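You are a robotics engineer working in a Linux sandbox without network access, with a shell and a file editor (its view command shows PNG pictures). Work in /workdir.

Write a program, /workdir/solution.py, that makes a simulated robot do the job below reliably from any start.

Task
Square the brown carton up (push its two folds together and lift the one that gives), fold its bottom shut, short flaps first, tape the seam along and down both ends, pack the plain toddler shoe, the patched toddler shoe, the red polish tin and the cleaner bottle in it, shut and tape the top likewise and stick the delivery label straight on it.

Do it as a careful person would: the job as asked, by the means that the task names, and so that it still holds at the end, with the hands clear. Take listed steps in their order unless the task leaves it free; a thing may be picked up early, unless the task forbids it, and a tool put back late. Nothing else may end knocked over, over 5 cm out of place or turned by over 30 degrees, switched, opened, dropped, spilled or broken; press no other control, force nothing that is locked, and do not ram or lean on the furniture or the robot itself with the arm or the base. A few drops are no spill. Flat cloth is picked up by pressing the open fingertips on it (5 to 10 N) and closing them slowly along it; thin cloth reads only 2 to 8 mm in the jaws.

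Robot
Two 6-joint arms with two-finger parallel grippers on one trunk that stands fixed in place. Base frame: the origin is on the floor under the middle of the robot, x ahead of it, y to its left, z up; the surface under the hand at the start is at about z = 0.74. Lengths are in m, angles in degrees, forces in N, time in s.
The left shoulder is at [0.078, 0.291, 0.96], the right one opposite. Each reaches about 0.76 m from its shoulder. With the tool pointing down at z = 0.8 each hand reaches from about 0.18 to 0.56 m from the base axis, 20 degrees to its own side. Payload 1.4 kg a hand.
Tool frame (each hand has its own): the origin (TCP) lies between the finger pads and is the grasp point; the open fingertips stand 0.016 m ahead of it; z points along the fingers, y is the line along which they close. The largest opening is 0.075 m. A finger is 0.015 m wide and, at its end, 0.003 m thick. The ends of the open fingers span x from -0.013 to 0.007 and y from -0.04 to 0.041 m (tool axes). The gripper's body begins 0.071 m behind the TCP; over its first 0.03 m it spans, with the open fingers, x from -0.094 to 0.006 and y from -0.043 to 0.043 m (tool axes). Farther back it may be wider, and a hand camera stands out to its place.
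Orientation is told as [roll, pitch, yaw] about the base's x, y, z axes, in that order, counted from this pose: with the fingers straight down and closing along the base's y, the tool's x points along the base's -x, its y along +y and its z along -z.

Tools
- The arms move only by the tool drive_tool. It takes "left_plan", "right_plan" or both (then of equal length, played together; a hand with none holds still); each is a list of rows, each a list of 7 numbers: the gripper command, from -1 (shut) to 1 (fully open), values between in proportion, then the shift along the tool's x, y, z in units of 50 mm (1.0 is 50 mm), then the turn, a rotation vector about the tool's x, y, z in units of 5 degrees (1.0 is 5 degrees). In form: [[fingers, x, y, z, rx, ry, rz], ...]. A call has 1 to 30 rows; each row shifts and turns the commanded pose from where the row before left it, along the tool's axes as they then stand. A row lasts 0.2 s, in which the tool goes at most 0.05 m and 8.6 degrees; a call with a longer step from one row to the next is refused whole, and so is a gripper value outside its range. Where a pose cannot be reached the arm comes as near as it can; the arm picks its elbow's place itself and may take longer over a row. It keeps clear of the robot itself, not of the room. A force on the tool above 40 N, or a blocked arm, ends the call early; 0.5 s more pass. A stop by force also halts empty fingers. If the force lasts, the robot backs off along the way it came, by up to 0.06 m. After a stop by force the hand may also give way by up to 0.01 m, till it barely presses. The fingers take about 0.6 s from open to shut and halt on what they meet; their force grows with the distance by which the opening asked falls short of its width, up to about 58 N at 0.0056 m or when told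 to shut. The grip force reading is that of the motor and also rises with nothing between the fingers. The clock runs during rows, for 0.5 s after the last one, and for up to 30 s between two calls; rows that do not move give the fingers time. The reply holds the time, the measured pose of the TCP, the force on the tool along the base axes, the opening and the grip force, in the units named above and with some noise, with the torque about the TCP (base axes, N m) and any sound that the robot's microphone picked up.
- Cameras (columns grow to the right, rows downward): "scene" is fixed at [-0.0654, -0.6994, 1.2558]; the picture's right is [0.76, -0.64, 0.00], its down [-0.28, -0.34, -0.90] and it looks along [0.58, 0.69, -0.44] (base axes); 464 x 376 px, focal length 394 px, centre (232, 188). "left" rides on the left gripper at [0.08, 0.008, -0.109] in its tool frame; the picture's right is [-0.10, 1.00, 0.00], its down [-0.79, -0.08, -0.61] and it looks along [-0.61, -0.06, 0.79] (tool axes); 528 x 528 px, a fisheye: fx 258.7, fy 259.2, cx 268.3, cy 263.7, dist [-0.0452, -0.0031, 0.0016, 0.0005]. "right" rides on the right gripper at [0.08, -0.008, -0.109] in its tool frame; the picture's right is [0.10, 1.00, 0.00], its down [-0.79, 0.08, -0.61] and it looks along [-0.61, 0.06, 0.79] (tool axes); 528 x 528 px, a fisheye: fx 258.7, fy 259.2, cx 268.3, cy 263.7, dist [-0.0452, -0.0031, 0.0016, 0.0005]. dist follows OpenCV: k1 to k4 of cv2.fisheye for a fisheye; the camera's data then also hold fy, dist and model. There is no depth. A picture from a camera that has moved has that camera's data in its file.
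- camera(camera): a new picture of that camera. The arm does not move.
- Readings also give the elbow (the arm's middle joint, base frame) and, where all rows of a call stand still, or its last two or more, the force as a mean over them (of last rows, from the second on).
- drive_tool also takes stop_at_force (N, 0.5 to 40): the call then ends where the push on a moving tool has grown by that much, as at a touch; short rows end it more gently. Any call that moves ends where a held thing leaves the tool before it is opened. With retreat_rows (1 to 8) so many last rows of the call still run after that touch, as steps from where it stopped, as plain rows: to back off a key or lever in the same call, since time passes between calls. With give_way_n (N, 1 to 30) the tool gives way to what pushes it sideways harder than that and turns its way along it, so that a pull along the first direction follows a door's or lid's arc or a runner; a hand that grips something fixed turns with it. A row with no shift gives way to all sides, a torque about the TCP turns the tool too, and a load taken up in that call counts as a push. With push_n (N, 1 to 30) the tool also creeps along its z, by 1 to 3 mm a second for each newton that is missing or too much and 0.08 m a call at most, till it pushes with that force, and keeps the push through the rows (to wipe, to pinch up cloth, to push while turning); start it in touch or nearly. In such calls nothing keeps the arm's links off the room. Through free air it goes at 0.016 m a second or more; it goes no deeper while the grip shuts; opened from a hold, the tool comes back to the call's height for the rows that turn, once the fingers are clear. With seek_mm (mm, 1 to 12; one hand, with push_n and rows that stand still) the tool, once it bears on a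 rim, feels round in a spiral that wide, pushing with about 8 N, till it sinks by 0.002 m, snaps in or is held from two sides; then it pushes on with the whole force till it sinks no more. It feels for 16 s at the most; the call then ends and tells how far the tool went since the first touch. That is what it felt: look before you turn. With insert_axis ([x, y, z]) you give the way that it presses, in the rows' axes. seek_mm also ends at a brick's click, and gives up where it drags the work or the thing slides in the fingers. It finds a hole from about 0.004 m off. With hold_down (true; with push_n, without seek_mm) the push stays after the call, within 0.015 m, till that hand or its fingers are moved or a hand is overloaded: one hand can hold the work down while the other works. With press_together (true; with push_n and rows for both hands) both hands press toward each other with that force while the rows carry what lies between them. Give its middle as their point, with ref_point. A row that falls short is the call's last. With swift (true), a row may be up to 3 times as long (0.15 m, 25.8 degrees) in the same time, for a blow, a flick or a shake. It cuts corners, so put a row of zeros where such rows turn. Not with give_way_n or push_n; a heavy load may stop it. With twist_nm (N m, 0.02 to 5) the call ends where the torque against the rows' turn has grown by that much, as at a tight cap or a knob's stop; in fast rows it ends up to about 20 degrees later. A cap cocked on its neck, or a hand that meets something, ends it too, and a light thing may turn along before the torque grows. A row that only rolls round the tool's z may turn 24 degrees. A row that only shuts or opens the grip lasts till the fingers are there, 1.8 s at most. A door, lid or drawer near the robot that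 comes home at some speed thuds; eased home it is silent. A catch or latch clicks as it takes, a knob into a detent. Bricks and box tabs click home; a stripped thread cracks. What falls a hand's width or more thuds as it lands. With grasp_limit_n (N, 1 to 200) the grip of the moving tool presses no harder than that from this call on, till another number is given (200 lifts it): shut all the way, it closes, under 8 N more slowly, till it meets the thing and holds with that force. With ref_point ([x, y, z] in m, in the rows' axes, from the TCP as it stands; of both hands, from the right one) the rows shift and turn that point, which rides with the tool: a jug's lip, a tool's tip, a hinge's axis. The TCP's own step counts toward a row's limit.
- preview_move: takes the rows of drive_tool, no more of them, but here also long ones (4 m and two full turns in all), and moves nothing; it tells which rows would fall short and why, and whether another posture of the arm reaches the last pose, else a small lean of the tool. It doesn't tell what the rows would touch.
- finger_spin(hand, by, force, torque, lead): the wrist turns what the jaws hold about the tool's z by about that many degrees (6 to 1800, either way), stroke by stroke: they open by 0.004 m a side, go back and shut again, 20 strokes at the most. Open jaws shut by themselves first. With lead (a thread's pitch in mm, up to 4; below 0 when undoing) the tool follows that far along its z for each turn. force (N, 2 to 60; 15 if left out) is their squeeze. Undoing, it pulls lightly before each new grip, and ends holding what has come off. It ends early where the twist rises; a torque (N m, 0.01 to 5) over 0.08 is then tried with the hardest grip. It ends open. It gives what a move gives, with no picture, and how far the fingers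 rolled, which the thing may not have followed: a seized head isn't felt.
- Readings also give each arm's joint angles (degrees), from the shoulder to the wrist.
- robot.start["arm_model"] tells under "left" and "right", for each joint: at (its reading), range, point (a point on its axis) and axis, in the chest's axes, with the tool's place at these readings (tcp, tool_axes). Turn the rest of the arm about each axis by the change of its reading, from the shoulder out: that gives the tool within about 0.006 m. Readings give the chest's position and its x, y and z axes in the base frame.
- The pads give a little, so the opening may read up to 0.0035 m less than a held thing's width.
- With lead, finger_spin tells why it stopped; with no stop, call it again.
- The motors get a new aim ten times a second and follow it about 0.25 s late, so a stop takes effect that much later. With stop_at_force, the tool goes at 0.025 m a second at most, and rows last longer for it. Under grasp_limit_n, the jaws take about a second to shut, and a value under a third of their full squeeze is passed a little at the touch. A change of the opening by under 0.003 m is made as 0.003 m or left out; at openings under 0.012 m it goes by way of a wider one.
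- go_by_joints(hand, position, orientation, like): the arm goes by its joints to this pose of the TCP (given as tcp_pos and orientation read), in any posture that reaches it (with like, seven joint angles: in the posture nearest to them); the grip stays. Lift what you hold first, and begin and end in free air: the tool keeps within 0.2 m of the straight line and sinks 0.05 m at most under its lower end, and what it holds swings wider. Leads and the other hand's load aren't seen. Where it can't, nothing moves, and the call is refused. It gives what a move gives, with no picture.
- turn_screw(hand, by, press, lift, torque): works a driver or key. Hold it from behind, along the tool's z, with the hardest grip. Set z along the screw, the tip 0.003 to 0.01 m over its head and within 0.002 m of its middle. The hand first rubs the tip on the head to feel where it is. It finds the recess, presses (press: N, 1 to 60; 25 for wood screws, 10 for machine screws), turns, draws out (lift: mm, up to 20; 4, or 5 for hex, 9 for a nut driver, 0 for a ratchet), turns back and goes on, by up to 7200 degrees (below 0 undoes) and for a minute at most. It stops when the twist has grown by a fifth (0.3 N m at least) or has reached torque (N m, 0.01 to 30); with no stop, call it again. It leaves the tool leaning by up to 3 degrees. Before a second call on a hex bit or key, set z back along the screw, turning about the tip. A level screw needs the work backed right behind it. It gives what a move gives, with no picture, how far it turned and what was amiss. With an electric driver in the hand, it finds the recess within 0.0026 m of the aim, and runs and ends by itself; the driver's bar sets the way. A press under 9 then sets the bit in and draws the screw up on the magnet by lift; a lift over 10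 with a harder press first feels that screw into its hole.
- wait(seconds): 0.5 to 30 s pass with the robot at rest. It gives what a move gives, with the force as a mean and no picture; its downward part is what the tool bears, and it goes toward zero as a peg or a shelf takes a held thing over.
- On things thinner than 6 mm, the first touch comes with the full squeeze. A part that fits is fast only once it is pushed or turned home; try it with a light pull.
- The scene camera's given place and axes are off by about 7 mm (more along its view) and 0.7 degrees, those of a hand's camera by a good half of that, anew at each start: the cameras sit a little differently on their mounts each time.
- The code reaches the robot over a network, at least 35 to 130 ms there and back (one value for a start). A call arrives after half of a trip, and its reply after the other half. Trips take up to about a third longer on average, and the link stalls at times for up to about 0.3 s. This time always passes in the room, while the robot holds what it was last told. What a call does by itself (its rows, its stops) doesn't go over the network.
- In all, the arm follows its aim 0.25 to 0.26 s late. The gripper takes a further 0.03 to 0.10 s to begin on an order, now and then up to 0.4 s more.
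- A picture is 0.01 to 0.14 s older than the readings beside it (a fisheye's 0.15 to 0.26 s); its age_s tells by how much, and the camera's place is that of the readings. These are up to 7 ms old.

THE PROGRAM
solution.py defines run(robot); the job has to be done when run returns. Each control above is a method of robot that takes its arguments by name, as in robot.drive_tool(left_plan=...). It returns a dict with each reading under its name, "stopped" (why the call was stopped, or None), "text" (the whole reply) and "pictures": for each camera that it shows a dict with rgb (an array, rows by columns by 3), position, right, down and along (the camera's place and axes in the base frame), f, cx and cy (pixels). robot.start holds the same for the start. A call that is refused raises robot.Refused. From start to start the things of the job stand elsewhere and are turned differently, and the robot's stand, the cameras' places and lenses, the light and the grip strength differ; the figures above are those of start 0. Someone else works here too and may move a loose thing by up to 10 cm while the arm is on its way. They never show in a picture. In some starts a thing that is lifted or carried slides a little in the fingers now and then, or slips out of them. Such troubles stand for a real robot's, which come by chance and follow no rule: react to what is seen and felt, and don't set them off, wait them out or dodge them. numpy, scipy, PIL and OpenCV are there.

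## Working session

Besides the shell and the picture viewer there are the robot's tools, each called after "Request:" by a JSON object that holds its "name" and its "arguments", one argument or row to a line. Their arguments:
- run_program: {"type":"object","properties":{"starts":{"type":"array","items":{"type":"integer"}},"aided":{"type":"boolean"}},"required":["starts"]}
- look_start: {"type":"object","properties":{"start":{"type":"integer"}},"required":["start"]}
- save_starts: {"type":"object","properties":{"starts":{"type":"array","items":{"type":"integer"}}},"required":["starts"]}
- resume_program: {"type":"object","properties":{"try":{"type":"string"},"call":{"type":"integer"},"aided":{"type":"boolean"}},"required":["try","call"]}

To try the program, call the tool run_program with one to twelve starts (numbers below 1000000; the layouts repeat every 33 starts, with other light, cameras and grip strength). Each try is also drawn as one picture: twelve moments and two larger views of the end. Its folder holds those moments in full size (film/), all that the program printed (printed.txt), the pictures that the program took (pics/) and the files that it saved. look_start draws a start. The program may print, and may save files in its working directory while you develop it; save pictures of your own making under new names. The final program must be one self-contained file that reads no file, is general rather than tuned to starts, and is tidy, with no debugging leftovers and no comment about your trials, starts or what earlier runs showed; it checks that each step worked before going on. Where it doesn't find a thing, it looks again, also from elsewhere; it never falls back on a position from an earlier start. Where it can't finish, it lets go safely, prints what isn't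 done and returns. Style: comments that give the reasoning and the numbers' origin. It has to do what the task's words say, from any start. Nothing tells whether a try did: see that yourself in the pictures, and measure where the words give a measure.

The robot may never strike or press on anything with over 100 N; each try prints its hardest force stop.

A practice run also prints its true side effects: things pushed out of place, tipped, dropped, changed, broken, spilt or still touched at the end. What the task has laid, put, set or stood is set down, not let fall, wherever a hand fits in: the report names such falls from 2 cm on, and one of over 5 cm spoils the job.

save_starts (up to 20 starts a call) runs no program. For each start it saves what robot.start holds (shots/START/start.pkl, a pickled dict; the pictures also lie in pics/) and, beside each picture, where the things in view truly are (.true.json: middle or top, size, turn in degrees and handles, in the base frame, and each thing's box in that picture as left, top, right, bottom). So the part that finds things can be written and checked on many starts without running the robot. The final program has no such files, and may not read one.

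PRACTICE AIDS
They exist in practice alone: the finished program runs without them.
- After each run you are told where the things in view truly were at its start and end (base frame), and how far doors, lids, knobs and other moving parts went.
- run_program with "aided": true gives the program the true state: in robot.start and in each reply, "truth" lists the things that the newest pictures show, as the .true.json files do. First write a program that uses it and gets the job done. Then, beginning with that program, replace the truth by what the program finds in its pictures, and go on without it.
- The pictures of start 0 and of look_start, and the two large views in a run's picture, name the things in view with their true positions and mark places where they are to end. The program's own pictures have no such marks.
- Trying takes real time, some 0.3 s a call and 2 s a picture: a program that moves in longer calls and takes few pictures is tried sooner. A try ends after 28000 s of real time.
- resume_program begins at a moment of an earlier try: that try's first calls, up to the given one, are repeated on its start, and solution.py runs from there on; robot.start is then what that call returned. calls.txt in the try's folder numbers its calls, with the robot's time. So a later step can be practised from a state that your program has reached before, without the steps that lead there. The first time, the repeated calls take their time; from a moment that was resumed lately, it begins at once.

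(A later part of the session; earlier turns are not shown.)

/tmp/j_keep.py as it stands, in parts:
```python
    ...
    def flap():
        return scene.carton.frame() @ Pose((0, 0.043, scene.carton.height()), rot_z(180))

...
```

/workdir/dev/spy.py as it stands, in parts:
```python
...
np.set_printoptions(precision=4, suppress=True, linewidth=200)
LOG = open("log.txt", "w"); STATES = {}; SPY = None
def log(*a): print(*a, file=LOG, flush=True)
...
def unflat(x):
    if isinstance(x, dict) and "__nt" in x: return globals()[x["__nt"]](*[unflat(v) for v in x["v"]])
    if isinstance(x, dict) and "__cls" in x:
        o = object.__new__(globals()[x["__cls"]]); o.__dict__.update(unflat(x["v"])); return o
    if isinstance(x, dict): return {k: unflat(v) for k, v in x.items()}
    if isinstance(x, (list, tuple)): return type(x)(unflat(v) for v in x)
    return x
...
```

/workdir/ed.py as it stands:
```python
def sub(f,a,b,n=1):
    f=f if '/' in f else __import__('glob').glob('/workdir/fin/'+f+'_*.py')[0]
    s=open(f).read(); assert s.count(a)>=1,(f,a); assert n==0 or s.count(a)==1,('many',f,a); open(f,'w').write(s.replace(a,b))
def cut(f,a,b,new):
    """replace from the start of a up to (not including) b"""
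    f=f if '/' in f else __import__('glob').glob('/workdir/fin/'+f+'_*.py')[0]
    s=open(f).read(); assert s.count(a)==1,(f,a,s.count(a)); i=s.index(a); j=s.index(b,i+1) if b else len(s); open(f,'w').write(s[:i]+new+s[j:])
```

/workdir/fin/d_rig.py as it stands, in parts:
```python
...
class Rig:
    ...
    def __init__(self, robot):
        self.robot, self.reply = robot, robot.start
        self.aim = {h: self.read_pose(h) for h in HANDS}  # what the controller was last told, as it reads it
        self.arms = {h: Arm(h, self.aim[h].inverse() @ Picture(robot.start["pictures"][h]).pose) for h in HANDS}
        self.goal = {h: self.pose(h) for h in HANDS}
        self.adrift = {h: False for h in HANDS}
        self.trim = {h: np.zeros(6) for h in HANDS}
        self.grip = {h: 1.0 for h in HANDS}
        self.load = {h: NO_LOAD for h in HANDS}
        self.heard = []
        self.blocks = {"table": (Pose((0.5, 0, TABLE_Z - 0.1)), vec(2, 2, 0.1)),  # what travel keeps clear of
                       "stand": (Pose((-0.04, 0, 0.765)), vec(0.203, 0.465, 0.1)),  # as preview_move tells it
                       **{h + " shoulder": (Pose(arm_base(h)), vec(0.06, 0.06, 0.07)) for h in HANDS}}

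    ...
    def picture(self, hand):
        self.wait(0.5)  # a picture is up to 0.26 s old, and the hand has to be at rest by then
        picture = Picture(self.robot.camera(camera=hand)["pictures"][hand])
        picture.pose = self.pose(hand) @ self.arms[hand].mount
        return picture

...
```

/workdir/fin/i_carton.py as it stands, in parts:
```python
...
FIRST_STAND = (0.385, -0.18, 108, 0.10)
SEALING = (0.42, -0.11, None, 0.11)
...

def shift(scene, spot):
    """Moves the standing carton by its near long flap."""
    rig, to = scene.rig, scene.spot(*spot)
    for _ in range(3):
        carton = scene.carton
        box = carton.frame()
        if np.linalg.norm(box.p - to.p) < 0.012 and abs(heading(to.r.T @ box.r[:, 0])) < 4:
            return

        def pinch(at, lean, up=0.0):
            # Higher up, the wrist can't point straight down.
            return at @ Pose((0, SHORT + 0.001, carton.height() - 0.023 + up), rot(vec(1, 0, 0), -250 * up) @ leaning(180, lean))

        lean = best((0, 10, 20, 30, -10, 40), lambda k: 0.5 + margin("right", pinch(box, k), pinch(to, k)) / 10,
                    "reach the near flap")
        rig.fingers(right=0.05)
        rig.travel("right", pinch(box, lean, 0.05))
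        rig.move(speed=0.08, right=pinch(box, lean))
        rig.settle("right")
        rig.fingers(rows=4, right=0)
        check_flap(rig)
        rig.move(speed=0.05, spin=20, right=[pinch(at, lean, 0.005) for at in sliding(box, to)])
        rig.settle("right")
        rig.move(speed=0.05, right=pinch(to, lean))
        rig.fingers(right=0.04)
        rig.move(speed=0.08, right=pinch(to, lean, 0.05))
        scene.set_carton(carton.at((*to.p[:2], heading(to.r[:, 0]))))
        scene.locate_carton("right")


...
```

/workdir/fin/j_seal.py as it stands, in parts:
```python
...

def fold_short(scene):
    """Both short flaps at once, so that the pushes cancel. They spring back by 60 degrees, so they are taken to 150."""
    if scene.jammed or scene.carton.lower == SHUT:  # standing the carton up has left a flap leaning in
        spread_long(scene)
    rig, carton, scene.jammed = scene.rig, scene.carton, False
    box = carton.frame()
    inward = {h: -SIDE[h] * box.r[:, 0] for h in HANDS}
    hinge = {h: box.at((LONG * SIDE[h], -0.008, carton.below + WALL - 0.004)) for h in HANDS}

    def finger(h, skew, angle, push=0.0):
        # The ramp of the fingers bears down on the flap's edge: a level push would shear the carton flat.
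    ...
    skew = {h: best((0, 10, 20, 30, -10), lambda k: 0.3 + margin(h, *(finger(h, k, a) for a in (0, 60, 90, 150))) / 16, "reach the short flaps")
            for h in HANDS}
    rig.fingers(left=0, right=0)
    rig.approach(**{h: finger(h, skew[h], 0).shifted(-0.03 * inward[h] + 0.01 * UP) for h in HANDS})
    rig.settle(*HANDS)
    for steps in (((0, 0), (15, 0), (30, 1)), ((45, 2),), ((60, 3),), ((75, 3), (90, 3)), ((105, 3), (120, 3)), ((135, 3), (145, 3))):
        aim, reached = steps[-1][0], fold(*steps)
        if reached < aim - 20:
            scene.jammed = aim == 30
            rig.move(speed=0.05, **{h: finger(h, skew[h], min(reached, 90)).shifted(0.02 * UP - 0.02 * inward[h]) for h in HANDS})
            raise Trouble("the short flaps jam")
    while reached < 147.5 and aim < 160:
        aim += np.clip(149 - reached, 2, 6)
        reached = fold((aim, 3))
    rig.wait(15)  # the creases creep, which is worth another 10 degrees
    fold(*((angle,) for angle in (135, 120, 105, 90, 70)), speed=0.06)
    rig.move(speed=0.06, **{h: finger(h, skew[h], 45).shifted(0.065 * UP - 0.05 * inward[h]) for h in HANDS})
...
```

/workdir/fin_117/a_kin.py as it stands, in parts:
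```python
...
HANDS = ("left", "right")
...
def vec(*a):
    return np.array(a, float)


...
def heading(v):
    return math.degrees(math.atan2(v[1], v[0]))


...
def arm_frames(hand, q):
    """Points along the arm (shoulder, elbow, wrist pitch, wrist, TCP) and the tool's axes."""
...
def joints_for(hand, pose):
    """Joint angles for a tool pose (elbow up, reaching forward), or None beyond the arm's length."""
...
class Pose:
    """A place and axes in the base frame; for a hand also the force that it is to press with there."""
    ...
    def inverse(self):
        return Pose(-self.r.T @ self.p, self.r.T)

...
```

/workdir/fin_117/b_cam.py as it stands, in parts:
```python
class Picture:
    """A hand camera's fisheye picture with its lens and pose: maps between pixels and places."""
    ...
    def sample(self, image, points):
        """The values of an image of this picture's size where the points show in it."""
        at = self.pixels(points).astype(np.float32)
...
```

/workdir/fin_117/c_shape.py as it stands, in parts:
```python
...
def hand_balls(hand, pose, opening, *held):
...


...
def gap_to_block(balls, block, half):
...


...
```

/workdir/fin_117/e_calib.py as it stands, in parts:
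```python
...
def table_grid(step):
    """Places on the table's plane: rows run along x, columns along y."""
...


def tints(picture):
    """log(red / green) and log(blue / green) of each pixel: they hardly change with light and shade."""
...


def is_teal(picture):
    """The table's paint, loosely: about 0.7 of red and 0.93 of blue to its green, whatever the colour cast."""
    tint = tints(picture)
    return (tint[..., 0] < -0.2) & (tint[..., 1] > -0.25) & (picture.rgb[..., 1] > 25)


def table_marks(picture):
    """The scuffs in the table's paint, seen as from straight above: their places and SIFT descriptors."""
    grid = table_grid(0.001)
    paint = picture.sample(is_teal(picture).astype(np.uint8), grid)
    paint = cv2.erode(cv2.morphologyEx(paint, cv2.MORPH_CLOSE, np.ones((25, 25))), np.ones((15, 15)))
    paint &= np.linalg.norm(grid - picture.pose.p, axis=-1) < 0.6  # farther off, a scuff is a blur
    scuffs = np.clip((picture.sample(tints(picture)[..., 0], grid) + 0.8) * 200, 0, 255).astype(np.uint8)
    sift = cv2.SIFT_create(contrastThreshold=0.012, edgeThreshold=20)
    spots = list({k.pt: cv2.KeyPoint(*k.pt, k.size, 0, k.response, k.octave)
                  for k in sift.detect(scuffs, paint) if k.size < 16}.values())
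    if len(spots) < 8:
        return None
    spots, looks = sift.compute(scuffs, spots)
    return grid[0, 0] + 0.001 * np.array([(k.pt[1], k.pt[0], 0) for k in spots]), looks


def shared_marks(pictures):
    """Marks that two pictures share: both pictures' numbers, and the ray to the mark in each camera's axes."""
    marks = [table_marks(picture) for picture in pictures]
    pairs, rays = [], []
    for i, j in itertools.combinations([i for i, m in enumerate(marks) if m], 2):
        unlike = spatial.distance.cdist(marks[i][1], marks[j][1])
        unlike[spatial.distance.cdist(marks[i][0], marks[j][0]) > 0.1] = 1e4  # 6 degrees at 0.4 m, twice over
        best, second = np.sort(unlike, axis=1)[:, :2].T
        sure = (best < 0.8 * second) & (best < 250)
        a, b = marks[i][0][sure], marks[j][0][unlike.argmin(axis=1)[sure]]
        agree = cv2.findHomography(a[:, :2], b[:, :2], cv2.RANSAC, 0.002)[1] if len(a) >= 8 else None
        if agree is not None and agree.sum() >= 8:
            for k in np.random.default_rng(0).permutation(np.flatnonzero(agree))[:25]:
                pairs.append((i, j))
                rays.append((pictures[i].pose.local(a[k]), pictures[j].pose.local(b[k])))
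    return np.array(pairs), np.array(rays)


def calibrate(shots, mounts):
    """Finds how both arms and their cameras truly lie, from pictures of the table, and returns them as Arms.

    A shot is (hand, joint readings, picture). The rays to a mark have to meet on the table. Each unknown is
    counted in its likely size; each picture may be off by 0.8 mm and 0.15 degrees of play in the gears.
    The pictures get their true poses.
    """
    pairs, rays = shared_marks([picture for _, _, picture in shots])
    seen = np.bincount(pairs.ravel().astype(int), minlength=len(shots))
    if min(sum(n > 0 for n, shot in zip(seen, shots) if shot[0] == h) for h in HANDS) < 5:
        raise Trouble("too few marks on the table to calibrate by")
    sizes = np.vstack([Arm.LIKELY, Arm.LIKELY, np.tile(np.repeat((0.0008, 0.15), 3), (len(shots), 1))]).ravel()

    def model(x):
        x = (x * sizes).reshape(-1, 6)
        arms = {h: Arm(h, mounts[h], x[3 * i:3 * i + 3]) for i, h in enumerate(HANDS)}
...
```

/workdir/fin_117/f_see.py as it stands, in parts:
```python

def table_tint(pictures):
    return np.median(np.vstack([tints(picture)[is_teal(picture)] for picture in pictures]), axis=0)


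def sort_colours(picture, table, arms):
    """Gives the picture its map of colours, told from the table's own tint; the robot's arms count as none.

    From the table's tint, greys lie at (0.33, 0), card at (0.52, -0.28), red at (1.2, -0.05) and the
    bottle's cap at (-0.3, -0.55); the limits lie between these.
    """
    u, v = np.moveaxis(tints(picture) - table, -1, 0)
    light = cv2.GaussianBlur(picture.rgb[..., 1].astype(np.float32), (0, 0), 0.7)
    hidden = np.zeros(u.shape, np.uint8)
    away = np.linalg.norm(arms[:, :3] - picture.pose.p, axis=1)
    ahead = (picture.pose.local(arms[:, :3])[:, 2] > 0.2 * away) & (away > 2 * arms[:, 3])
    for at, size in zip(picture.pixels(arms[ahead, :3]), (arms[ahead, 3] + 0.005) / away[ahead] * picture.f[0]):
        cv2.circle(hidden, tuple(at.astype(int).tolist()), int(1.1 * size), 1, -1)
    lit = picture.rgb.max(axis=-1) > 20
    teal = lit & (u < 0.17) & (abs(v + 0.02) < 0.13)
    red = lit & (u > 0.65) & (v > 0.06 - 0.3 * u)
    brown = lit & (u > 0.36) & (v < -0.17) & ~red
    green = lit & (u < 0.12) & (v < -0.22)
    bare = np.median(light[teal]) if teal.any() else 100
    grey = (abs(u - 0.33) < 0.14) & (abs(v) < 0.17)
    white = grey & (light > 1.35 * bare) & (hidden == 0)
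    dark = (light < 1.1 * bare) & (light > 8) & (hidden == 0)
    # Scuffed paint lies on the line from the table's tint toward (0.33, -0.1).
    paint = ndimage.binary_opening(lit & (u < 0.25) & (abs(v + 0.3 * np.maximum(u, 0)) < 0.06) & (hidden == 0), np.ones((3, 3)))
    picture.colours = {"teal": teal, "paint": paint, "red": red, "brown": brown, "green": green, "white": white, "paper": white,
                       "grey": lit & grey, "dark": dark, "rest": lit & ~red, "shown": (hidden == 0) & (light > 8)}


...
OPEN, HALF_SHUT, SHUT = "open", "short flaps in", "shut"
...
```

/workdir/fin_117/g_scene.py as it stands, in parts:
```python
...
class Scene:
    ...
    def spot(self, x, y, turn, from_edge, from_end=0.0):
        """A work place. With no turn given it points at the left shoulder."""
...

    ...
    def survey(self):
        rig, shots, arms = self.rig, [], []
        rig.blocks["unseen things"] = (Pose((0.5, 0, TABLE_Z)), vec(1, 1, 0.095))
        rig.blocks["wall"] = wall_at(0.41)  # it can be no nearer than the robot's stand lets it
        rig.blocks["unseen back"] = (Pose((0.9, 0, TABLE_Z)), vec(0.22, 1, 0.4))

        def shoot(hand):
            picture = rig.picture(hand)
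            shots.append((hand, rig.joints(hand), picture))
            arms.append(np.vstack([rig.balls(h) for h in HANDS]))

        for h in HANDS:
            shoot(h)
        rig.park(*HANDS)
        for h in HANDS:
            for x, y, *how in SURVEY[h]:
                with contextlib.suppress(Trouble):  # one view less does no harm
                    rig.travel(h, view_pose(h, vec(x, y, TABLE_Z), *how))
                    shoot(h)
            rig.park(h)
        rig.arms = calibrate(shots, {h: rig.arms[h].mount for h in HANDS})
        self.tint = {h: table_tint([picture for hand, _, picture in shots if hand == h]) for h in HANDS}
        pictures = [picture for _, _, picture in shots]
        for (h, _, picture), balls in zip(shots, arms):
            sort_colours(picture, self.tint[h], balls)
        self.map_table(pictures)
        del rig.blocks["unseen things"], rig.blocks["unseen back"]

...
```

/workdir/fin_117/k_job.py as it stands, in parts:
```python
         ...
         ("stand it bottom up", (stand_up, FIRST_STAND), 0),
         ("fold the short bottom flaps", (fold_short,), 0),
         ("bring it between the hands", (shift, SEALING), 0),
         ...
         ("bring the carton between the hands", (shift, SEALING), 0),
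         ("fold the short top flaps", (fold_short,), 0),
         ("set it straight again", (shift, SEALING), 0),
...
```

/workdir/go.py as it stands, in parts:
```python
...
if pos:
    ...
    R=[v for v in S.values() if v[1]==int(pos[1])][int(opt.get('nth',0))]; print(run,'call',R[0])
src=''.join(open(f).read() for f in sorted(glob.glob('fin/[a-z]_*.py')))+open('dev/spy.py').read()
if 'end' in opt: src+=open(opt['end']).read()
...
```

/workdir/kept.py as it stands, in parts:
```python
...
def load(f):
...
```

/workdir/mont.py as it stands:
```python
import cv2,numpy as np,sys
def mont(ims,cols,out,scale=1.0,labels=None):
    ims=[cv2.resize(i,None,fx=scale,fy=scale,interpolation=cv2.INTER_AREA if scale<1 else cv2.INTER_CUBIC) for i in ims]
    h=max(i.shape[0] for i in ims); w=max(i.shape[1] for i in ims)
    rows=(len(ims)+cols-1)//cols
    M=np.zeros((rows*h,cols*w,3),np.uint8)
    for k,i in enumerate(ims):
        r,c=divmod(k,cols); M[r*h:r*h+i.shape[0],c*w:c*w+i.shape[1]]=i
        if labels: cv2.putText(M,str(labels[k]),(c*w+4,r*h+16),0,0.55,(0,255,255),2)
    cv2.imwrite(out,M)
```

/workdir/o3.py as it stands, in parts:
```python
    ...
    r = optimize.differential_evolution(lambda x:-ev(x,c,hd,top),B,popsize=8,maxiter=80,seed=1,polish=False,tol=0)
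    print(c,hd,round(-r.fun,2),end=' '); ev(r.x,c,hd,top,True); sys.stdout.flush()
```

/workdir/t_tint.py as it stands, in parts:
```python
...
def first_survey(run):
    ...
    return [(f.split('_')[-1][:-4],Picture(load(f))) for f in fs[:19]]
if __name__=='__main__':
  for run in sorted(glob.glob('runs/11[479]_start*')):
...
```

```bash
cd /workdir && grep -B2 -A1 "robot's body" runs/101_start12/log.txt runs/107_start21/log.txt runs/107_start9/log.txt runs/114_start38/log.txt | cut -c1-260; python3 - <<'E'
exec(open('kept.py').read())
import json
d=json.load(open('runs/119_start96/pics/136_right.json')); d['rgb']=np.zeros((2,2,3))
st=pickle.load(open('runs/119_start96/states.pkl','rb')); sc=unflat(pickle.loads(zlib.decompress(st[131][2])))
pose=Picture(d).pose@sc.rig.arms['right'].mount.inverse()
q=joints_for('right',pose); print(pose.p,q); fr,r=arm_frames('right',q); print(np.array(fr))
b=hand_balls('right',pose,.05); i=np.argsort(b[:,0]-b[:,3])[:5]; print(b[i])
print({k:round(gap_to_block(b,*v),3) for k,v in sc.rig.blocks.items()})
E
```

```text
runs/101_start12/log.txt-   best stand the carton up -8 1.57
runs/101_start12/log.txt-#160 R[369,-320,988] F[0,0,0] o50 e[0,-1,1]
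runs/101_start12/log.txt:#161 R[193,-63,949] F[1,0,2] o50 e[-56,87,29] !right hand out of reach, approached as far as the arm can: row 21 (row 21: the arm would meet the robot's body; short by 0.004 m and 1.0 degrees)
runs/101_start12/log.txt-TROUBLE a move was stopped: a row fell short | _play < move < travel < stand_up
--
runs/101_start12/log.txt-#165 L[378,302,1178] F[1,-1,2] o20 e[-1,0,0]
runs/101_start12/log.txt-#166 R[193,-64,948] F[-1,1,1] o62 e[0,-1,-1]
runs/101_start12/log.txt:#167 R[193,-64,948] F[-1,1,1] o62 e[19,3,-23] !right hand out of reach, approached as far as the arm can: row 1 (row 1: the arm would meet the robot's body; short by 0.01 m and 0.0 degrees)
runs/101_start12/log.txt-#168
--
runs/107_start21/log.txt-   best stand the carton up -8 1.57
runs/107_start21/log.txt-#128 R[375,-298,983] F[-4,1,-2] o50 e[-1,-1,1]
runs/107_start21/log.txt:#129 R[197,-54,953] F[-2,3,-1] o50 e[-61,81,23] !right hand out of reach, approached as far as the arm can: row 21 (row 21: the arm would meet the robot's body; short by 0.005 m and 1.0 degrees)
runs/107_start21/log.txt-TROUBLE a move was stopped: a row fell short | _play < move < travel < stand_up
--
runs/107_start21/log.txt-#133 L[373,301,1183] F[0,1,-1] o20 e[0,0,0]
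runs/107_start21/log.txt-#134 R[197,-54,952] F[-3,2,-1] o62 e[0,0,0]
runs/107_start21/log.txt:#135 R[197,-54,952] F[-2,2,-1] o62 e[18,1,-24] !right hand out of reach, approached as far as the arm can: row 1 (row 1: the arm would meet the robot's body; short by 0.01 m and 0.0 degrees)
runs/107_start21/log.txt-#136
--
runs/107_start9/log.txt-   best stand the carton up -8 1.57
runs/107_start9/log.txt-#170 R[396,-268,983] F[0,-1,-1] o50 e[0,2,-1]
runs/107_start9/log.txt:#171 R[194,-16,956] F[2,-1,1] o50 e[-71,85,22] !right hand out of reach, approached as far as the arm can: row 21 (row 21: the arm would meet the robot's body; short by 0.004 m and 1.0 degrees)
runs/107_start9/log.txt-TROUBLE a move was stopped: a row fell short | _play < move < travel < stand_up
--
runs/107_start9/log.txt-#175 L[379,290,1188] F[-2,-1,-3] o20 e[0,0,2]
runs/107_start9/log.txt-#176 R[194,-16,954] F[-2,1,-1] o62 e[0,0,-1]
runs/107_start9/log.txt:#177 R[194,-16,955] F[-1,1,-1] o62 e[17,1,-23] !right hand out of reach, approached as far as the arm can: row 1 (row 1: the arm would meet the robot's body; short by 0.008 m and 0.0 degrees)
runs/107_start9/log.txt-#178
--
runs/114_start38/log.txt-   best stand the carton up -8 1.57
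runs/114_start38/log.txt-#141 R[374,-303,984] F[-2,0,-1] o50 e[-1,1,-2]
runs/114_start38/log.txt:#142 R[195,-45,955] F[0,0,2] o50 e[-53,82,31] !right hand out of reach, approached as far as the arm can: row 21 (row 21: the arm would meet the robot's body; short by 0.016 m and 3.0 degrees)
runs/114_start38/log.txt-TROUBLE a move was stopped: a row fell short | _play < move < travel < stand_up
--
runs/114_start38/log.txt-#146 L[377,298,1179] F[1,0,3] o20 e[-1,0,0]
runs/114_start38/log.txt-#147 R[195,-46,954] F[0,1,0] o62 e[0,-1,-1]
runs/114_start38/log.txt:#148 R[195,-46,954] F[0,2,1] o62 e[18,2,-23] !right hand out of reach, approached as far as the arm can: row 1 (row 1: the arm would meet the robot's body; short by 0.009 m and 0.0 degrees)
runs/114_start38/log.txt-#149Traceback (most recent call last):
  File "<stdin>", line 3, in <module>
FileNotFoundError: [Errno 2] No such file or directory: 'runs/119_start96/pics/136_right.json'
```

```bash
cd /workdir && python3 - <<'E'
exec(open('kept.py').read())
import json
for run,n in (('119_start96',136),('101_start12',164),('107_start21',132),('107_start9',174),('114_start38',145)):
    fs=sorted(glob.glob(f'runs/{run}/pics/*_right.json'),key=lambda f:abs(int(os.path.basename(f)[:3])-n))
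    if not fs: print(run,'none'); continue
    d=json.load(open(fs[0])); d['rgb']=np.zeros((2,2,3))
    st=pickle.load(open(f'runs/119_start96/states.pkl','rb')); sc=unflat(pickle.loads(zlib.decompress(st[131][2])))
    pose=Picture(d).pose@sc.rig.arms['right'].mount.inverse()
    q=joints_for('right',pose); print(fs[0],pose.p,q.round()); fr,r=arm_frames('right',q); print(np.array(fr)[1:4].round(3).tolist())
    b=hand_balls('right',pose,.05); i=np.argsort(np.hypot(b[:,0],b[:,1])-b[:,3])[:2]; print(b[i].round(3).tolist())
    print({k:round(gap_to_block(b,*v),3) for k,v in sc.rig.blocks.items() if 's' in k[0] or 'shoulder' in k})
E
ls runs/119_start96/pics | sed -n '60,110p' | tr '\n' ' '; cat dry*.sh
```

```text
runs/119_start96/pics/124_right.json [ 0.2719 -0.2429  1.0308] [ 16. -10. 101.  79.  91.   0.]
[[0.037, -0.307, 1.22], [0.274, -0.238, 1.275], [0.286, -0.235, 1.202]]
[[0.071, -0.297, 1.228, 0.04], [0.105, -0.287, 1.236, 0.04]]
{'stand': 0.183, 'left shoulder': 0.457, 'right shoulder': 0.099}
101_start12 none
107_start21 none
107_start9 none
runs/114_start38/pics/131_right.json [ 0.2852 -0.2706  1.0268] [  7. -13. 104.  74.  90.   3.]
[[0.023, -0.304, 1.218], [0.268, -0.275, 1.27], [0.286, -0.273, 1.199]]
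[[0.023, -0.304, 1.218, 0.04], [0.058, -0.3, 1.225, 0.04]]
{'stand': 0.193, 'left shoulder': 0.488, 'right shoulder': 0.09}
162_scene.png 163_left.json 163_left.png 164_right.json 164_right.png 184_right.json 184_right.png 188_right.json 188_right.png 202_scene.json 202_scene.png 203_left.json 203_left.png 204_right.json 204_right.png 213_right.json 213_right.png 217_right.json 217_right.png 230_scene.json 230_scene.png 231_left.json 231_left.png 232_right.json 232_right.png 241_right.json 241_right.png 244_right.json 244_right.png 245_scene.json 245_scene.png 246_left.json 246_left.png 247_right.json 247_right.png 254_right.json 254_right.png 257_right.json 257_right.png 258_scene.json 258_scene.png 259_left.json 259_left.png 260_right.json 260_right.png 267_right.json 267_right.png 270_right.json 270_right.png 271_scene.json 271_scene.png #!/bin/bash
cd /workdir; ls ${@:-st/*.pkl} | xargs -P2 -n1 python3 dry.py | sort -n | cut -c1-230
```

```bash
cd /workdir && python3 - <<'E'
exec(open('kept.py').read())
import json
for run in ('119_start96','114_start38'):
  for f in sorted(glob.glob(f'runs/{run}/pics/*_right.json')):
    d=json.load(open(f)); d['rgb']=np.zeros((2,2,3))
    st=pickle.load(open(f'runs/{run}/states.pkl','rb')); sc=unflat(pickle.loads(zlib.decompress(sorted(st.values())[5][2])))
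    pose=Picture(d).pose@sc.rig.arms['right'].mount.inverse()
    if abs(pose.p[0]-0.19)>0.008 or abs(pose.p[1])>0.06: continue
    q=joints_for('right',pose); print(f,pose.p,q.round()); fr,r=arm_frames('right',q); print(np.array(fr)[1:4].round(3).tolist())
    b=hand_balls('right',pose,.05); i=np.argsort(np.hypot(b[:,0],b[:,1])-b[:,3])[:2]; print(b[i].round(3).tolist())
    print({k:round(gap_to_block(b,*v),3) for k,v in sc.rig.blocks.items() if 's' in k[0] or 'shoulder' in k})
E
cat fin/a_kin.py | sed -n 95,211p
```

```text
runs/114_start38/pics/174_right.json [ 0.193  -0.049   0.9615] [ 96.  16. 120.  56. 164.  12.]
[[0.051, -0.208, 1.214], [0.03, 0.003, 1.079], [0.031, -0.012, 1.006]]
[[0.03, 0.003, 1.079, 0.04], [0.023, -0.012, 1.009, 0.03]]
{'stand': 0.061, 'left shoulder': 0.16, 'right shoulder': 0.086}

def arm_frames(hand, q):
    """Points along the arm (shoulder, elbow, wrist pitch, wrist, TCP) and the tool's axes."""
    s, y = SIDE[hand], vec(0, 1, 0)
    r = rot_z(-s * q[0])
    shoulder = arm_base(hand) + r @ vec(SHOULDER_R, 0, 0)
    r = r @ rot(y, q[1])
    elbow = shoulder + r @ vec(0, 0, UPPER_ARM)
    r = r @ rot(y, q[2] - 90)
    pitch = elbow + r @ vec(FOREARM[0], 0, FOREARM[1])
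    r = r @ rot(y, q[3])
    wrist = pitch + r @ vec(WRIST_LINK, 0, 0)
    r = r @ rot_z(s * (q[4] - 90)) @ rot(vec(1, 0, 0), -s * q[5])
    tcp = wrist + r @ vec(HAND_LENGTH, 0, -TCP_OFFSET)
    return [shoulder, elbow, pitch, wrist, tcp], r @ np.array([[0, 0, 1.0], [0, 1, 0], [-1, 0, 0]])


def joints_for(hand, pose):
    """Joint angles for a tool pose (elbow up, reaching forward), or None beyond the arm's length."""
    s, r = SIDE[hand], pose.r
    w = pose.p - HAND_LENGTH * r[:, 2] - TCP_OFFSET * r[:, 0] - arm_base(hand)
    yaw = math.atan2(w[1], w[0])
    c, n = math.cos(yaw), math.sin(yaw)
    local = np.array([[c, n, 0], [-n, c, 0], [0, 0, 1.0]]) @ r
    z = local[:, 2]
    pitch = math.atan2(-z[2], z[0])
    if pitch < -math.pi / 2:
        pitch += 2 * math.pi
    swing = math.asin(max(-1.0, min(1.0, z[1])))
    out = math.hypot(w[0], w[1]) - SHOULDER_R - WRIST_LINK * math.cos(pitch)
    high = w[2] + WRIST_LINK * math.sin(pitch)
    span, fore = math.hypot(out, high), math.hypot(*FOREARM)
    bend = (span ** 2 - UPPER_ARM ** 2 - fore ** 2) / (2 * UPPER_ARM * fore)
    if abs(bend) >= 1:
        return None
    bend = math.acos(bend)
    q2 = math.atan2(out, high) - math.atan2(fore * math.sin(bend), UPPER_ARM + fore * math.cos(bend))
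    q3 = bend + math.atan2(FOREARM[1], FOREARM[0])
    q4 = (pitch - q2 - q3 + 1.5 * math.pi) % (2 * math.pi) - math.pi
    below = vec(-math.sin(pitch), 0, -math.cos(pitch))
    roll = math.atan2(np.dot(cross(below, local[:, 0]), z), np.dot(below, local[:, 0]))
    return np.degrees([-s * yaw, q2, q3, q4, math.pi / 2 + s * swing, -s * roll])


def joint_margin(q):
    """Degrees left to the nearest joint stop; below 0 beyond one, or out of reach. The elbow is straight at 14."""
    return -90.0 if q is None else float(min(np.min(q - JOINT_LO), np.min(JOINT_HI - q), (q[2] - 20) / 2))


def margin(hand, *poses):
    return min(joint_margin(joints_for(hand, pose)) for pose in poses)


class Trouble(Exception):
    """A step did not work out."""


class Pose:
    """A place and axes in the base frame; for a hand also the force that it is to press with there."""

    def __init__(self, p, r=np.eye(3), push=(0, 0, 0)):
        self.p, self.r, self.push = np.array(p, float), np.array(r, float), np.array(push, float)

    def __matmul__(self, other):
        return Pose(self.at(other.p), self.r @ other.r, self.push)

    def at(self, local):
        return np.asarray(local, float) @ self.r.T + self.p

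    def local(self, points):
        return (np.asarray(points, float) - self.p) @ self.r

    def inverse(self):
        return Pose(-self.r.T @ self.p, self.r.T)

    def shifted(self, by):
        return Pose(self.p + by, self.r, self.push)

    def pressing(self, push):
        return Pose(self.p, self.r, push)

    def toward(self, other, share):
        turn = Rotation.from_rotvec(np.radians(turn_between(self.r, other.r)) * share).as_matrix()
        return Pose(self.p + (other.p - self.p) * share, self.r @ turn, self.push + (other.push - self.push) * share)


def tool_pose(hand, q):
    points, r = arm_frames(hand, q)
    return Pose(points[-1], r)


def nudged(pose, by):
    return pose @ Pose(by[:3], Rotation.from_rotvec(np.radians(by[3:])).as_matrix())


class Arm:
    """Where an arm's hand and camera truly lie for its joint readings."""

    # The likely sizes of its errors (m and degrees): the joints' zeros, the place of its foot, the camera's mount.
    LIKELY = np.array([(0.6, 0.6, 0.6, 1.8, 1.8, 1.8), (0.0045, 0.0045, 0.0015, 0.3, 0.3, 0.01), (0.0035,) * 3 + (0.3,) * 3])

    def __init__(self, hand, mount, errors=np.zeros((3, 6))):
        foot = Pose(arm_base(hand))
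        self.hand, self.zeros, self.mount = hand, errors[0], nudged(mount, errors[2])
        # Pictures of the table show the feet 1.2 mm low and leaning back by 0.85 degrees on average.
        self.stand = nudged(foot, errors[1] + vec(0, 0, -0.0012, 0, -0.85, 0)) @ foot.inverse()

    def unread(self, q):
        """What the readings leave out: the zeros, and half a degree of droop in a level wrist."""
        return self.zeros + vec(0, 0, 0, 0.5 * cs(q[1] + q[2] + q[3] - 90)[0], 0, 0)

    def pose(self, q):
        return self.stand @ tool_pose(self.hand, q + self.unread(q))

    def readings(self, pose):
        q = joints_for(self.hand, self.stand.inverse() @ pose)
        return None if q is None else q - self.unread(q)
```

```bash
cd /workdir && cp -r fin fin_119 && python3 - <<'E'
from ed import *
sub('d','''                       "stand": (Pose((-0.04, 0, 0.765)), vec(0.203, 0.465, 0.1)),  # as preview_move tells it
''','''                       "stand": (Pose((-0.04, 0, 0.765)), vec(0.203, 0.465, 0.1)),  # as the controller keeps clear of it
                       "trunk": (Pose((-0.1, 0, 1.15)), vec(0.1, 0.08, 0.3)),
''')
cut('e','def is_teal(picture):','    paint = cv2.erode','''def is_teal(off):
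    """Whether a tint, told from the table's own, is loosely that of its paint."""
    return (off[..., 0] < 0.13) & (off[..., 1] > -0.19)


def table_tint(pictures):
    """The paint's tint under one camera's colour cast. It fills a fifth of the pictures, and nothing as large has less red."""
    tint = np.vstack([tints(picture)[picture.rgb[..., 1] > 25] for picture in pictures])
    paint = np.median(tint[tint[:, 0] < np.percentile(tint[:, 0], 15)], axis=0)
    for _ in range(2):
        paint = np.median(tint[is_teal(tint - paint)], axis=0)
    return paint


def table_marks(picture, table):
    """The scuffs in the table's paint, seen as from straight above: their places and SIFT descriptors."""
    grid, off = table_grid(0.001), tints(picture) - table
    paint = picture.sample(np.uint8(is_teal(off) & (picture.rgb[..., 1] > 25)), grid)
''')
sub('e','np.clip((picture.sample(tints(picture)[..., 0], grid) + 0.8) * 200, 0, 255)','np.clip(95 + 200 * picture.sample(off[..., 0], grid), 0, 255)')
sub('e','''def shared_marks(pictures):''','''def shared_marks(pictures, marks):''')
sub('e','''    marks = [table_marks(picture) for picture in pictures]
''','')
sub('e','def calibrate(shots, mounts):','def calibrate(shots, mounts, tint):')
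sub('e','shared_marks([picture for _, _, picture in shots])','shared_marks([picture for _, _, picture in shots], [table_marks(picture, tint[h]) for h, _, picture in shots])')
cut('f','def table_tint','def sort_colours','')
sub('g','''        rig.arms = calibrate(shots, {h: rig.arms[h].mount for h in HANDS})
        self.tint = {h: table_tint([picture for hand, _, picture in shots if hand == h]) for h in HANDS}
''','''        self.tint = {h: table_tint([picture for hand, _, picture in shots if hand == h]) for h in HANDS}
        rig.arms = calibrate(shots, {h: rig.arms[h].mount for h in HANDS}, self.tint)
''')
sub('i','''def shift(scene, spot):
    """Moves the standing carton by its near long flap."""''','''def shift(scene, spot, slack=0.012):
    """Moves the standing carton by its near long flap, unless its middle and its turn are within the slack of the spot."""''')
sub('i','if np.linalg.norm(box.p - to.p) < 0.012 and abs(heading(to.r.T @ box.r[:, 0])) < 4:','if np.linalg.norm(box.p - to.p) < slack and abs(heading(to.r.T @ box.r[:, 0])) < slack / 0.003:')
sub('j','''def fold_short(scene):''','''def fold_short(scene, spot):''')
sub('j','''    if scene.jammed or scene.carton.lower == SHUT:  # standing''','''    shift(scene, spot, slack=0.04)  # farther off, the left hand would have to twist against the near long flap
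    if scene.jammed or scene.carton.lower == SHUT:  # standing''')
sub('j','scene.jammed = aim == 30','scene.jammed = True')
sub('k','("fold the short bottom flaps", (fold_short,), 0)','("fold the short bottom flaps", (fold_short, FIRST_STAND), 0)')
sub('k','("fold the short top flaps", (fold_short,), 0)','("fold the short top flaps", (fold_short, SEALING), 0)')
E
cat > t_cal2.py <<'E'
exec(open('t_tint.py').read().split("if __name__")[0])
exec(open('dev/spy.py').read().split('TAKEN = ')[0].replace('open("log.txt", "w")','sys.stdout'))
for run in sys.argv[1:]:
    S=first_survey(run); t0=time.time()
    st=pickle.load(open(f'runs/{run}/states.pkl','rb')); sc=unflat(pickle.loads(zlib.decompress(st[0][2])))
    mounts={h:sc.rig.arms[h].mount for h in HANDS}
    shots=[(h,joints_for(h,p.pose@mounts[h].inverse()),p) for h,p in S]
    for h,q,p in shots: p.pose=sc.rig.arms[h].pose(q)@mounts[h]
    tint={h:table_tint([p for hh,p in S if hh==h]) for h in HANDS}
    print(run,tint,round(time.time()-t0,1),end=' ')
    try: arms=calibrate(shots,mounts,tint)
    except Trouble as e: print(e)
E
python3 t_cal2.py 119_start112 119_start96 114_start45 117_start81 114_start46 119_start91 | cut -c1-260
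```

```text
119_start112 {'left': array([-0.3146, -0.0687], dtype=float32), 'right': array([-0.1747, -0.1583], dtype=float32)} 0.4 calibrate 1430 [237 198 214 240 129 131 168 232 155 168 133  74 108  36 145 125 156 100 111] miss 0.37 play 0.65 errors 0.83
119_start96 {'left': array([-0.3632, -0.0305], dtype=float32), 'right': array([-0.3327, -0.0406], dtype=float32)} 0.3 calibrate 955 [ 25  96 159 181 120   0  90 155 159 114 182  52  60 117  55  79 146  75  45] miss 0.32 play 0.58 errors 0.63
114_start45 {'left': array([-0.3471, -0.0353], dtype=float32), 'right': array([-0.2859, -0.0781], dtype=float32)} 0.3 calibrate 803 [111  26 153 151  72   0 134 159  10 153 131   0  82  76  87  66  71  34  90] miss 0.46 play 0.63 errors 0.86
117_start81 {'left': array([-0.3451, -0.0127], dtype=float32), 'right': array([-0.3927,  0.0059], dtype=float32)} 0.3 calibrate 1102 [136  83 253 203 210   0 125 182 188 135 208  96  38  44  36   8 160  40  59] miss 0.37 play 0.6 errors 0.95
114_start46 {'left': array([-0.3027, -0.1083], dtype=float32), 'right': array([-0.256 , -0.1123], dtype=float32)} 0.3 calibrate 1355 [204 256 210 240 131 139 176 217 117 170 124  68 108  37 113 100 119  80 101] miss 0.37 play 0.58 errors 0.87
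119_start91 {'left': array([-0.3614,  0.0035], dtype=float32), 'right': array([-0.3665,  0.0117], dtype=float32)} 0.3 calibrate 965 [179 153 212 194  74  41 138 201 135 137 145   0  72  53  57  59  41   0  39] miss 0.45 play 0.55 errors 0.64
```

```bash
cd /workdir && python3 go.py 119_start96 6 until=8 halt=0
```

```text
resume dry to step 8 1s over  near {} 
runs/119_start96 call 156
```

Request:
{"name": "save_starts", "arguments": {
  "starts": [1000,1001,1002,1003,1004,1005,1006,1007,1008,1009,1010,1011,1012,1013,1014,1015,1016,1017,1018,1019]
}}

```text
shots/1000: start.pkl, pics/000_scene.true.json, pics/000_right.true.json, pics/000_left.true.json
shots/1001: start.pkl, pics/000_scene.true.json, pics/000_right.true.json, pics/000_left.true.json
shots/1002: start.pkl, pics/000_scene.true.json, pics/000_right.true.json, pics/000_left.true.json
shots/1003: start.pkl, pics/000_scene.true.json, pics/000_right.true.json, pics/000_left.true.json
shots/1004: start.pkl, pics/000_scene.true.json, pics/000_right.true.json, pics/000_left.true.json
shots/1005: start.pkl, pics/000_scene.true.json, pics/000_right.true.json, pics/000_left.true.json
shots/1006: start.pkl, pics/000_scene.true.json, pics/000_right.true.json, pics/000_left.true.json
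shots/1007: start.pkl, pics/000_scene.true.json, pics/000_right.true.json, pics/000_left.true.json
shots/1008: start.pkl, pics/000_scene.true.json, pics/000_right.true.json, pics/000_left.true.json
shots/1009: start.pkl, pics/000_scene.true.json, pics/000_right.true.json, pics/000_left.true.json
shots/1010: start.pkl, pics/000_scene.true.json, pics/000_right.true.json, pics/000_left.true.json
shots/1011: start.pkl, pics/000_scene.true.json, pics/000_right.true.json, pics/000_left.true.json
shots/1012: start.pkl, pics/000_scene.true.json, pics/000_right.true.json, pics/000_left.true.json
shots/1013: start.pkl, pics/000_scene.true.json, pics/000_right.true.json, pics/000_left.true.json
shots/1014: start.pkl, pics/000_scene.true.json, pics/000_right.true.json, pics/000_left.true.json
shots/1015: start.pkl, pics/000_scene.true.json, pics/000_right.true.json, pics/000_left.true.json
shots/1016: start.pkl, pics/000_scene.true.json, pics/000_right.true.json, pics/000_left.true.json
shots/1017: start.pkl, pics/000_scene.true.json, pics/000_right.true.json, pics/000_left.true.json
shots/1018: start.pkl, pics/000_scene.true.json, pics/000_right.true.json, pics/000_left.true.json
shots/1019: start.pkl, pics/000_scene.true.json, pics/000_right.true.json, pics/000_left.true.json
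```

Request:
{"name": "resume_program", "arguments": {
  "try": "119_start96",
  "call": 156,
  "aided": true
}}

```text
start 96: the program ran to its end; ended at 386 s after 62 calls; force stops 0; side effects: none; picture: runs/121_start96/film.png
truly, at the start (base frame, m): brown carton middle [0.49, -0.038, 0.742], turned -74.0 degrees; plain toddler shoe middle [0.471, 0.313, 0.761], turned -102.0 degrees; brown carton inside top [0.442, -0.052, 0.828], turned -74.0 degrees; patched toddler shoe middle [0.467, 0.16, 0.761], turned -98.0 degrees; red polish tin middle [0.675, 0.086, 0.752], turned -117.0 degrees; cleaner bottle middle [0.561, 0.399, 0.784], turned -156.0 degrees; delivery label middle [0.614, 0.29, 0.815], turned -85.0 degrees; brown carton right bottom flap middle [0.455, -0.261, 0.745], turned to -0.0 degrees (shut 90.0, open 0.0); brown carton back bottom flap middle [0.442, -0.228, 0.752], turned to 0.0 degrees (shut 90.0, open 0.0); red tape gun middle [0.592, -0.421, 0.769], turned 36.0 degrees; brown carton right wall middle [0.547, -0.235, 0.745], turned to 2.0 degrees (shut 90.0, open 0.0); brown carton back wall middle [0.537, -0.201, 0.752], turned to 178.0 degrees (shut 90.0, open 0.0); cone of thread middle [0.575, -0.66, 0.796], turned -90.0 degrees
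truly, at the end (base frame, m): brown carton middle [0.392, -0.173, 0.881], turned -46.0 degrees; plain toddler shoe middle [0.471, 0.313, 0.761], turned -102.0 degrees; brown carton inside top [0.454, -0.112, 0.931], turned -46.0 degrees; patched toddler shoe middle [0.467, 0.16, 0.761], turned -98.0 degrees; red polish tin middle [0.675, 0.086, 0.752], turned -117.0 degrees; cleaner bottle middle [0.561, 0.399, 0.784], turned -156.0 degrees; delivery label middle [0.614, 0.29, 0.815], turned -85.0 degrees; brown carton front bottom flap middle [0.391, -0.173, 0.98], turned to -0.3 degrees (shut 90.0, open 0.0); brown carton left bottom flap middle [0.4, -0.059, 0.93], turned to 94.9 degrees (shut 90.0, open 0.0); brown carton left wall middle [0.371, -0.027, 0.881], turned to 87.7 degrees (shut 90.0, open 0.0); brown carton right bottom flap middle [0.512, -0.17, 0.93], turned to 94.2 degrees (shut 90.0, open 0.0); brown carton front top flap middle [0.392, -0.172, 0.783], turned to 1.2 degrees (shut 90.0, open 0.0); brown carton back bottom flap middle [0.521, -0.056, 0.98], turned to -1.4 degrees (shut 90.0, open 0.0); brown carton left top flap middle [0.371, -0.027, 0.787], turned to 0.0 degrees (shut 90.0, open 0.0); brown carton right wall middle [0.541, -0.202, 0.881], turned to 87.7 degrees (shut 90.0, open 0.0); brown carton back wall middle [0.521, -0.056, 0.881], turned to 92.3 degrees (shut 90.0, open 0.0)
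truly, parts that move: brown carton right bottom flap turns from 90 (shut) to 0 (open) degrees: -0 at the start, -0 to 144.1 on the way, 94.2 at the end; brown carton back bottom flap turns from 90 (shut) to 0 (open) degrees: 0 at the start, -10.1 to 1.6 on the way, -1.4 at the end; brown carton right wall turns from 90 (shut) to 0 (open) degrees: 2 at the start, 2 to 135 on the way, 87.7 at the end; brown carton back wall turns from 90 (shut) to 0 (open) degrees: 178 at the start, 45 to 178 on the way, 92.3 at the end; brown carton left wall turns from 90 (shut) to 0 (open) degrees: 2 at the start, 2 to 135 on the way, 87.7 at the end; brown carton left bottom flap turns from 90 (shut) to 0 (open) degrees: 0 at the start, 0 to 155.4 on the way, 94.9 at the end; brown carton left top flap turns from 90 (shut) to 0 (open) degrees: 0 at the start, 0 to 0 on the way, 0 at the end; brown carton front bottom flap turns from 90 (shut) to 0 (open) degrees: 0 at the start, -2.2 to 0.3 on the way, -0.3 at the end
```

Request:
{"name": "save_starts", "arguments": {
  "starts": [1020,1021,1022,1023,1024,1025,1026,1027,1028,1029,1030,1031,1032,1033,1034,1035,1036,1037,1038,1039]
}}

```text
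shots/1020: start.pkl, pics/000_scene.true.json, pics/000_right.true.json, pics/000_left.true.json
shots/1021: start.pkl, pics/000_scene.true.json, pics/000_right.true.json, pics/000_left.true.json
shots/1022: start.pkl, pics/000_scene.true.json, pics/000_right.true.json, pics/000_left.true.json
shots/1023: start.pkl, pics/000_scene.true.json, pics/000_right.true.json, pics/000_left.true.json
shots/1024: start.pkl, pics/000_scene.true.json, pics/000_right.true.json, pics/000_left.true.json
shots/1025: start.pkl, pics/000_scene.true.json, pics/000_right.true.json, pics/000_left.true.json
shots/1026: start.pkl, pics/000_scene.true.json, pics/000_right.true.json, pics/000_left.true.json
shots/1027: start.pkl, pics/000_scene.true.json, pics/000_right.true.json, pics/000_left.true.json
shots/1028: start.pkl, pics/000_scene.true.json, pics/000_right.true.json, pics/000_left.true.json
shots/1029: start.pkl, pics/000_scene.true.json, pics/000_right.true.json, pics/000_left.true.json
shots/1030: start.pkl, pics/000_scene.true.json, pics/000_right.true.json, pics/000_left.true.json
shots/1031: start.pkl, pics/000_scene.true.json, pics/000_right.true.json, pics/000_left.true.json
shots/1032: start.pkl, pics/000_scene.true.json, pics/000_right.true.json, pics/000_left.true.json
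shots/1033: start.pkl, pics/000_scene.true.json, pics/000_right.true.json, pics/000_left.true.json
shots/1034: start.pkl, pics/000_scene.true.json, pics/000_right.true.json, pics/000_left.true.json
shots/1035: start.pkl, pics/000_scene.true.json, pics/000_right.true.json, pics/000_left.true.json
shots/1036: start.pkl, pics/000_scene.true.json, pics/000_right.true.json, pics/000_left.true.json
shots/1037: start.pkl, pics/000_scene.true.json, pics/000_right.true.json, pics/000_left.true.json
shots/1038: start.pkl, pics/000_scene.true.json, pics/000_right.true.json, pics/000_left.true.json
shots/1039: start.pkl, pics/000_scene.true.json, pics/000_right.true.json, pics/000_left.true.json
```

Request:
{"name": "save_starts", "arguments": {
  "starts": [1040,1041,1042,1043,1044,1045,1046,1047,1048,1049,1050,1051,1052,1053,1054,1055,1056,1057,1058,1059]
}}

```text
shots/1040: start.pkl, pics/000_scene.true.json, pics/000_right.true.json, pics/000_left.true.json
shots/1041: start.pkl, pics/000_scene.true.json, pics/000_right.true.json, pics/000_left.true.json
shots/1042: start.pkl, pics/000_scene.true.json, pics/000_right.true.json, pics/000_left.true.json
shots/1043: start.pkl, pics/000_scene.true.json, pics/000_right.true.json, pics/000_left.true.json
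shots/1044: start.pkl, pics/000_scene.true.json, pics/000_right.true.json, pics/000_left.true.json
shots/1045: start.pkl, pics/000_scene.true.json, pics/000_right.true.json, pics/000_left.true.json
shots/1046: start.pkl, pics/000_scene.true.json, pics/000_right.true.json, pics/000_left.true.json
shots/1047: start.pkl, pics/000_scene.true.json, pics/000_right.true.json, pics/000_left.true.json
shots/1048: start.pkl, pics/000_scene.true.json, pics/000_right.true.json, pics/000_left.true.json
shots/1049: start.pkl, pics/000_scene.true.json, pics/000_right.true.json, pics/000_left.true.json
shots/1050: start.pkl, pics/000_scene.true.json, pics/000_right.true.json, pics/000_left.true.json
shots/1051: start.pkl, pics/000_scene.true.json, pics/000_right.true.json, pics/000_left.true.json
shots/1052: start.pkl, pics/000_scene.true.json, pics/000_right.true.json, pics/000_left.true.json
shots/1053: start.pkl, pics/000_scene.true.json, pics/000_right.true.json, pics/000_left.true.json
shots/1054: start.pkl, pics/000_scene.true.json, pics/000_right.true.json, pics/000_left.true.json
shots/1055: start.pkl, pics/000_scene.true.json, pics/000_right.true.json, pics/000_left.true.json
shots/1056: start.pkl, pics/000_scene.true.json, pics/000_right.true.json, pics/000_left.true.json
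shots/1057: start.pkl, pics/000_scene.true.json, pics/000_right.true.json, pics/000_left.true.json
shots/1058: start.pkl, pics/000_scene.true.json, pics/000_right.true.json, pics/000_left.true.json
shots/1059: start.pkl, pics/000_scene.true.json, pics/000_right.true.json, pics/000_left.true.json
```

Request:
{"name": "save_starts", "arguments": {
  "starts": [1060,1061,1062,1063,1064,1065,1066,1067,1068,1069,1070,1071,1072,1073,1074,1075,1076,1077,1078,1079]
}}

```text
shots/1060: start.pkl, pics/000_scene.true.json, pics/000_right.true.json, pics/000_left.true.json
shots/1061: start.pkl, pics/000_scene.true.json, pics/000_right.true.json, pics/000_left.true.json
shots/1062: start.pkl, pics/000_scene.true.json, pics/000_right.true.json, pics/000_left.true.json
shots/1063: start.pkl, pics/000_scene.true.json, pics/000_right.true.json, pics/000_left.true.json
shots/1064: start.pkl, pics/000_scene.true.json, pics/000_right.true.json, pics/000_left.true.json
shots/1065: start.pkl, pics/000_scene.true.json, pics/000_right.true.json, pics/000_left.true.json
shots/1066: start.pkl, pics/000_scene.true.json, pics/000_right.true.json, pics/000_left.true.json
shots/1067: start.pkl, pics/000_scene.true.json, pics/000_right.true.json, pics/000_left.true.json
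shots/1068: start.pkl, pics/000_scene.true.json, pics/000_right.true.json, pics/000_left.true.json
shots/1069: start.pkl, pics/000_scene.true.json, pics/000_right.true.json, pics/000_left.true.json
shots/1070: start.pkl, pics/000_scene.true.json, pics/000_right.true.json, pics/000_left.true.json
shots/1071: start.pkl, pics/000_scene.true.json, pics/000_right.true.json, pics/000_left.true.json
shots/1072: start.pkl, pics/000_scene.true.json, pics/000_right.true.json, pics/000_left.true.json
shots/1073: start.pkl, pics/000_scene.true.json, pics/000_right.true.json, pics/000_left.true.json
shots/1074: start.pkl, pics/000_scene.true.json, pics/000_right.true.json, pics/000_left.true.json
shots/1075: start.pkl, pics/000_scene.true.json, pics/000_right.true.json, pics/000_left.true.json
shots/1076: start.pkl, pics/000_scene.true.json, pics/000_right.true.json, pics/000_left.true.json
shots/1077: start.pkl, pics/000_scene.true.json, pics/000_right.true.json, pics/000_left.true.json
shots/1078: start.pkl, pics/000_scene.true.json, pics/000_right.true.json, pics/000_left.true.json
shots/1079: start.pkl, pics/000_scene.true.json, pics/000_right.true.json, pics/000_left.true.json
```

Request:
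{"name": "save_starts", "arguments": {
  "starts": [1080,1081,1082,1083,1084,1085,1086,1087,1088,1089,1090,1091,1092,1093,1094,1095,1096,1097,1098,1099]
}}

```text
shots/1080: start.pkl, pics/000_scene.true.json, pics/000_right.true.json, pics/000_left.true.json
shots/1081: start.pkl, pics/000_scene.true.json, pics/000_right.true.json, pics/000_left.true.json
shots/1082: start.pkl, pics/000_scene.true.json, pics/000_right.true.json, pics/000_left.true.json
shots/1083: start.pkl, pics/000_scene.true.json, pics/000_right.true.json, pics/000_left.true.json
shots/1084: start.pkl, pics/000_scene.true.json, pics/000_right.true.json, pics/000_left.true.json
shots/1085: start.pkl, pics/000_scene.true.json, pics/000_right.true.json, pics/000_left.true.json
shots/1086: start.pkl, pics/000_scene.true.json, pics/000_right.true.json, pics/000_left.true.json
shots/1087: start.pkl, pics/000_scene.true.json, pics/000_right.true.json, pics/000_left.true.json
shots/1088: start.pkl, pics/000_scene.true.json, pics/000_right.true.json, pics/000_left.true.json
shots/1089: start.pkl, pics/000_scene.true.json, pics/000_right.true.json, pics/000_left.true.json
shots/1090: start.pkl, pics/000_scene.true.json, pics/000_right.true.json, pics/000_left.true.json
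shots/1091: start.pkl, pics/000_scene.true.json, pics/000_right.true.json, pics/000_left.true.json
shots/1092: start.pkl, pics/000_scene.true.json, pics/000_right.true.json, pics/000_left.true.json
shots/1093: start.pkl, pics/000_scene.true.json, pics/000_right.true.json, pics/000_left.true.json
shots/1094: start.pkl, pics/000_scene.true.json, pics/000_right.true.json, pics/000_left.true.json
shots/1095: start.pkl, pics/000_scene.true.json, pics/000_right.true.json, pics/000_left.true.json
shots/1096: start.pkl, pics/000_scene.true.json, pics/000_right.true.json, pics/000_left.true.json
shots/1097: start.pkl, pics/000_scene.true.json, pics/000_right.true.json, pics/000_left.true.json
shots/1098: start.pkl, pics/000_scene.true.json, pics/000_right.true.json, pics/000_left.true.json
shots/1099: start.pkl, pics/000_scene.true.json, pics/000_right.true.json, pics/000_left.true.json
```

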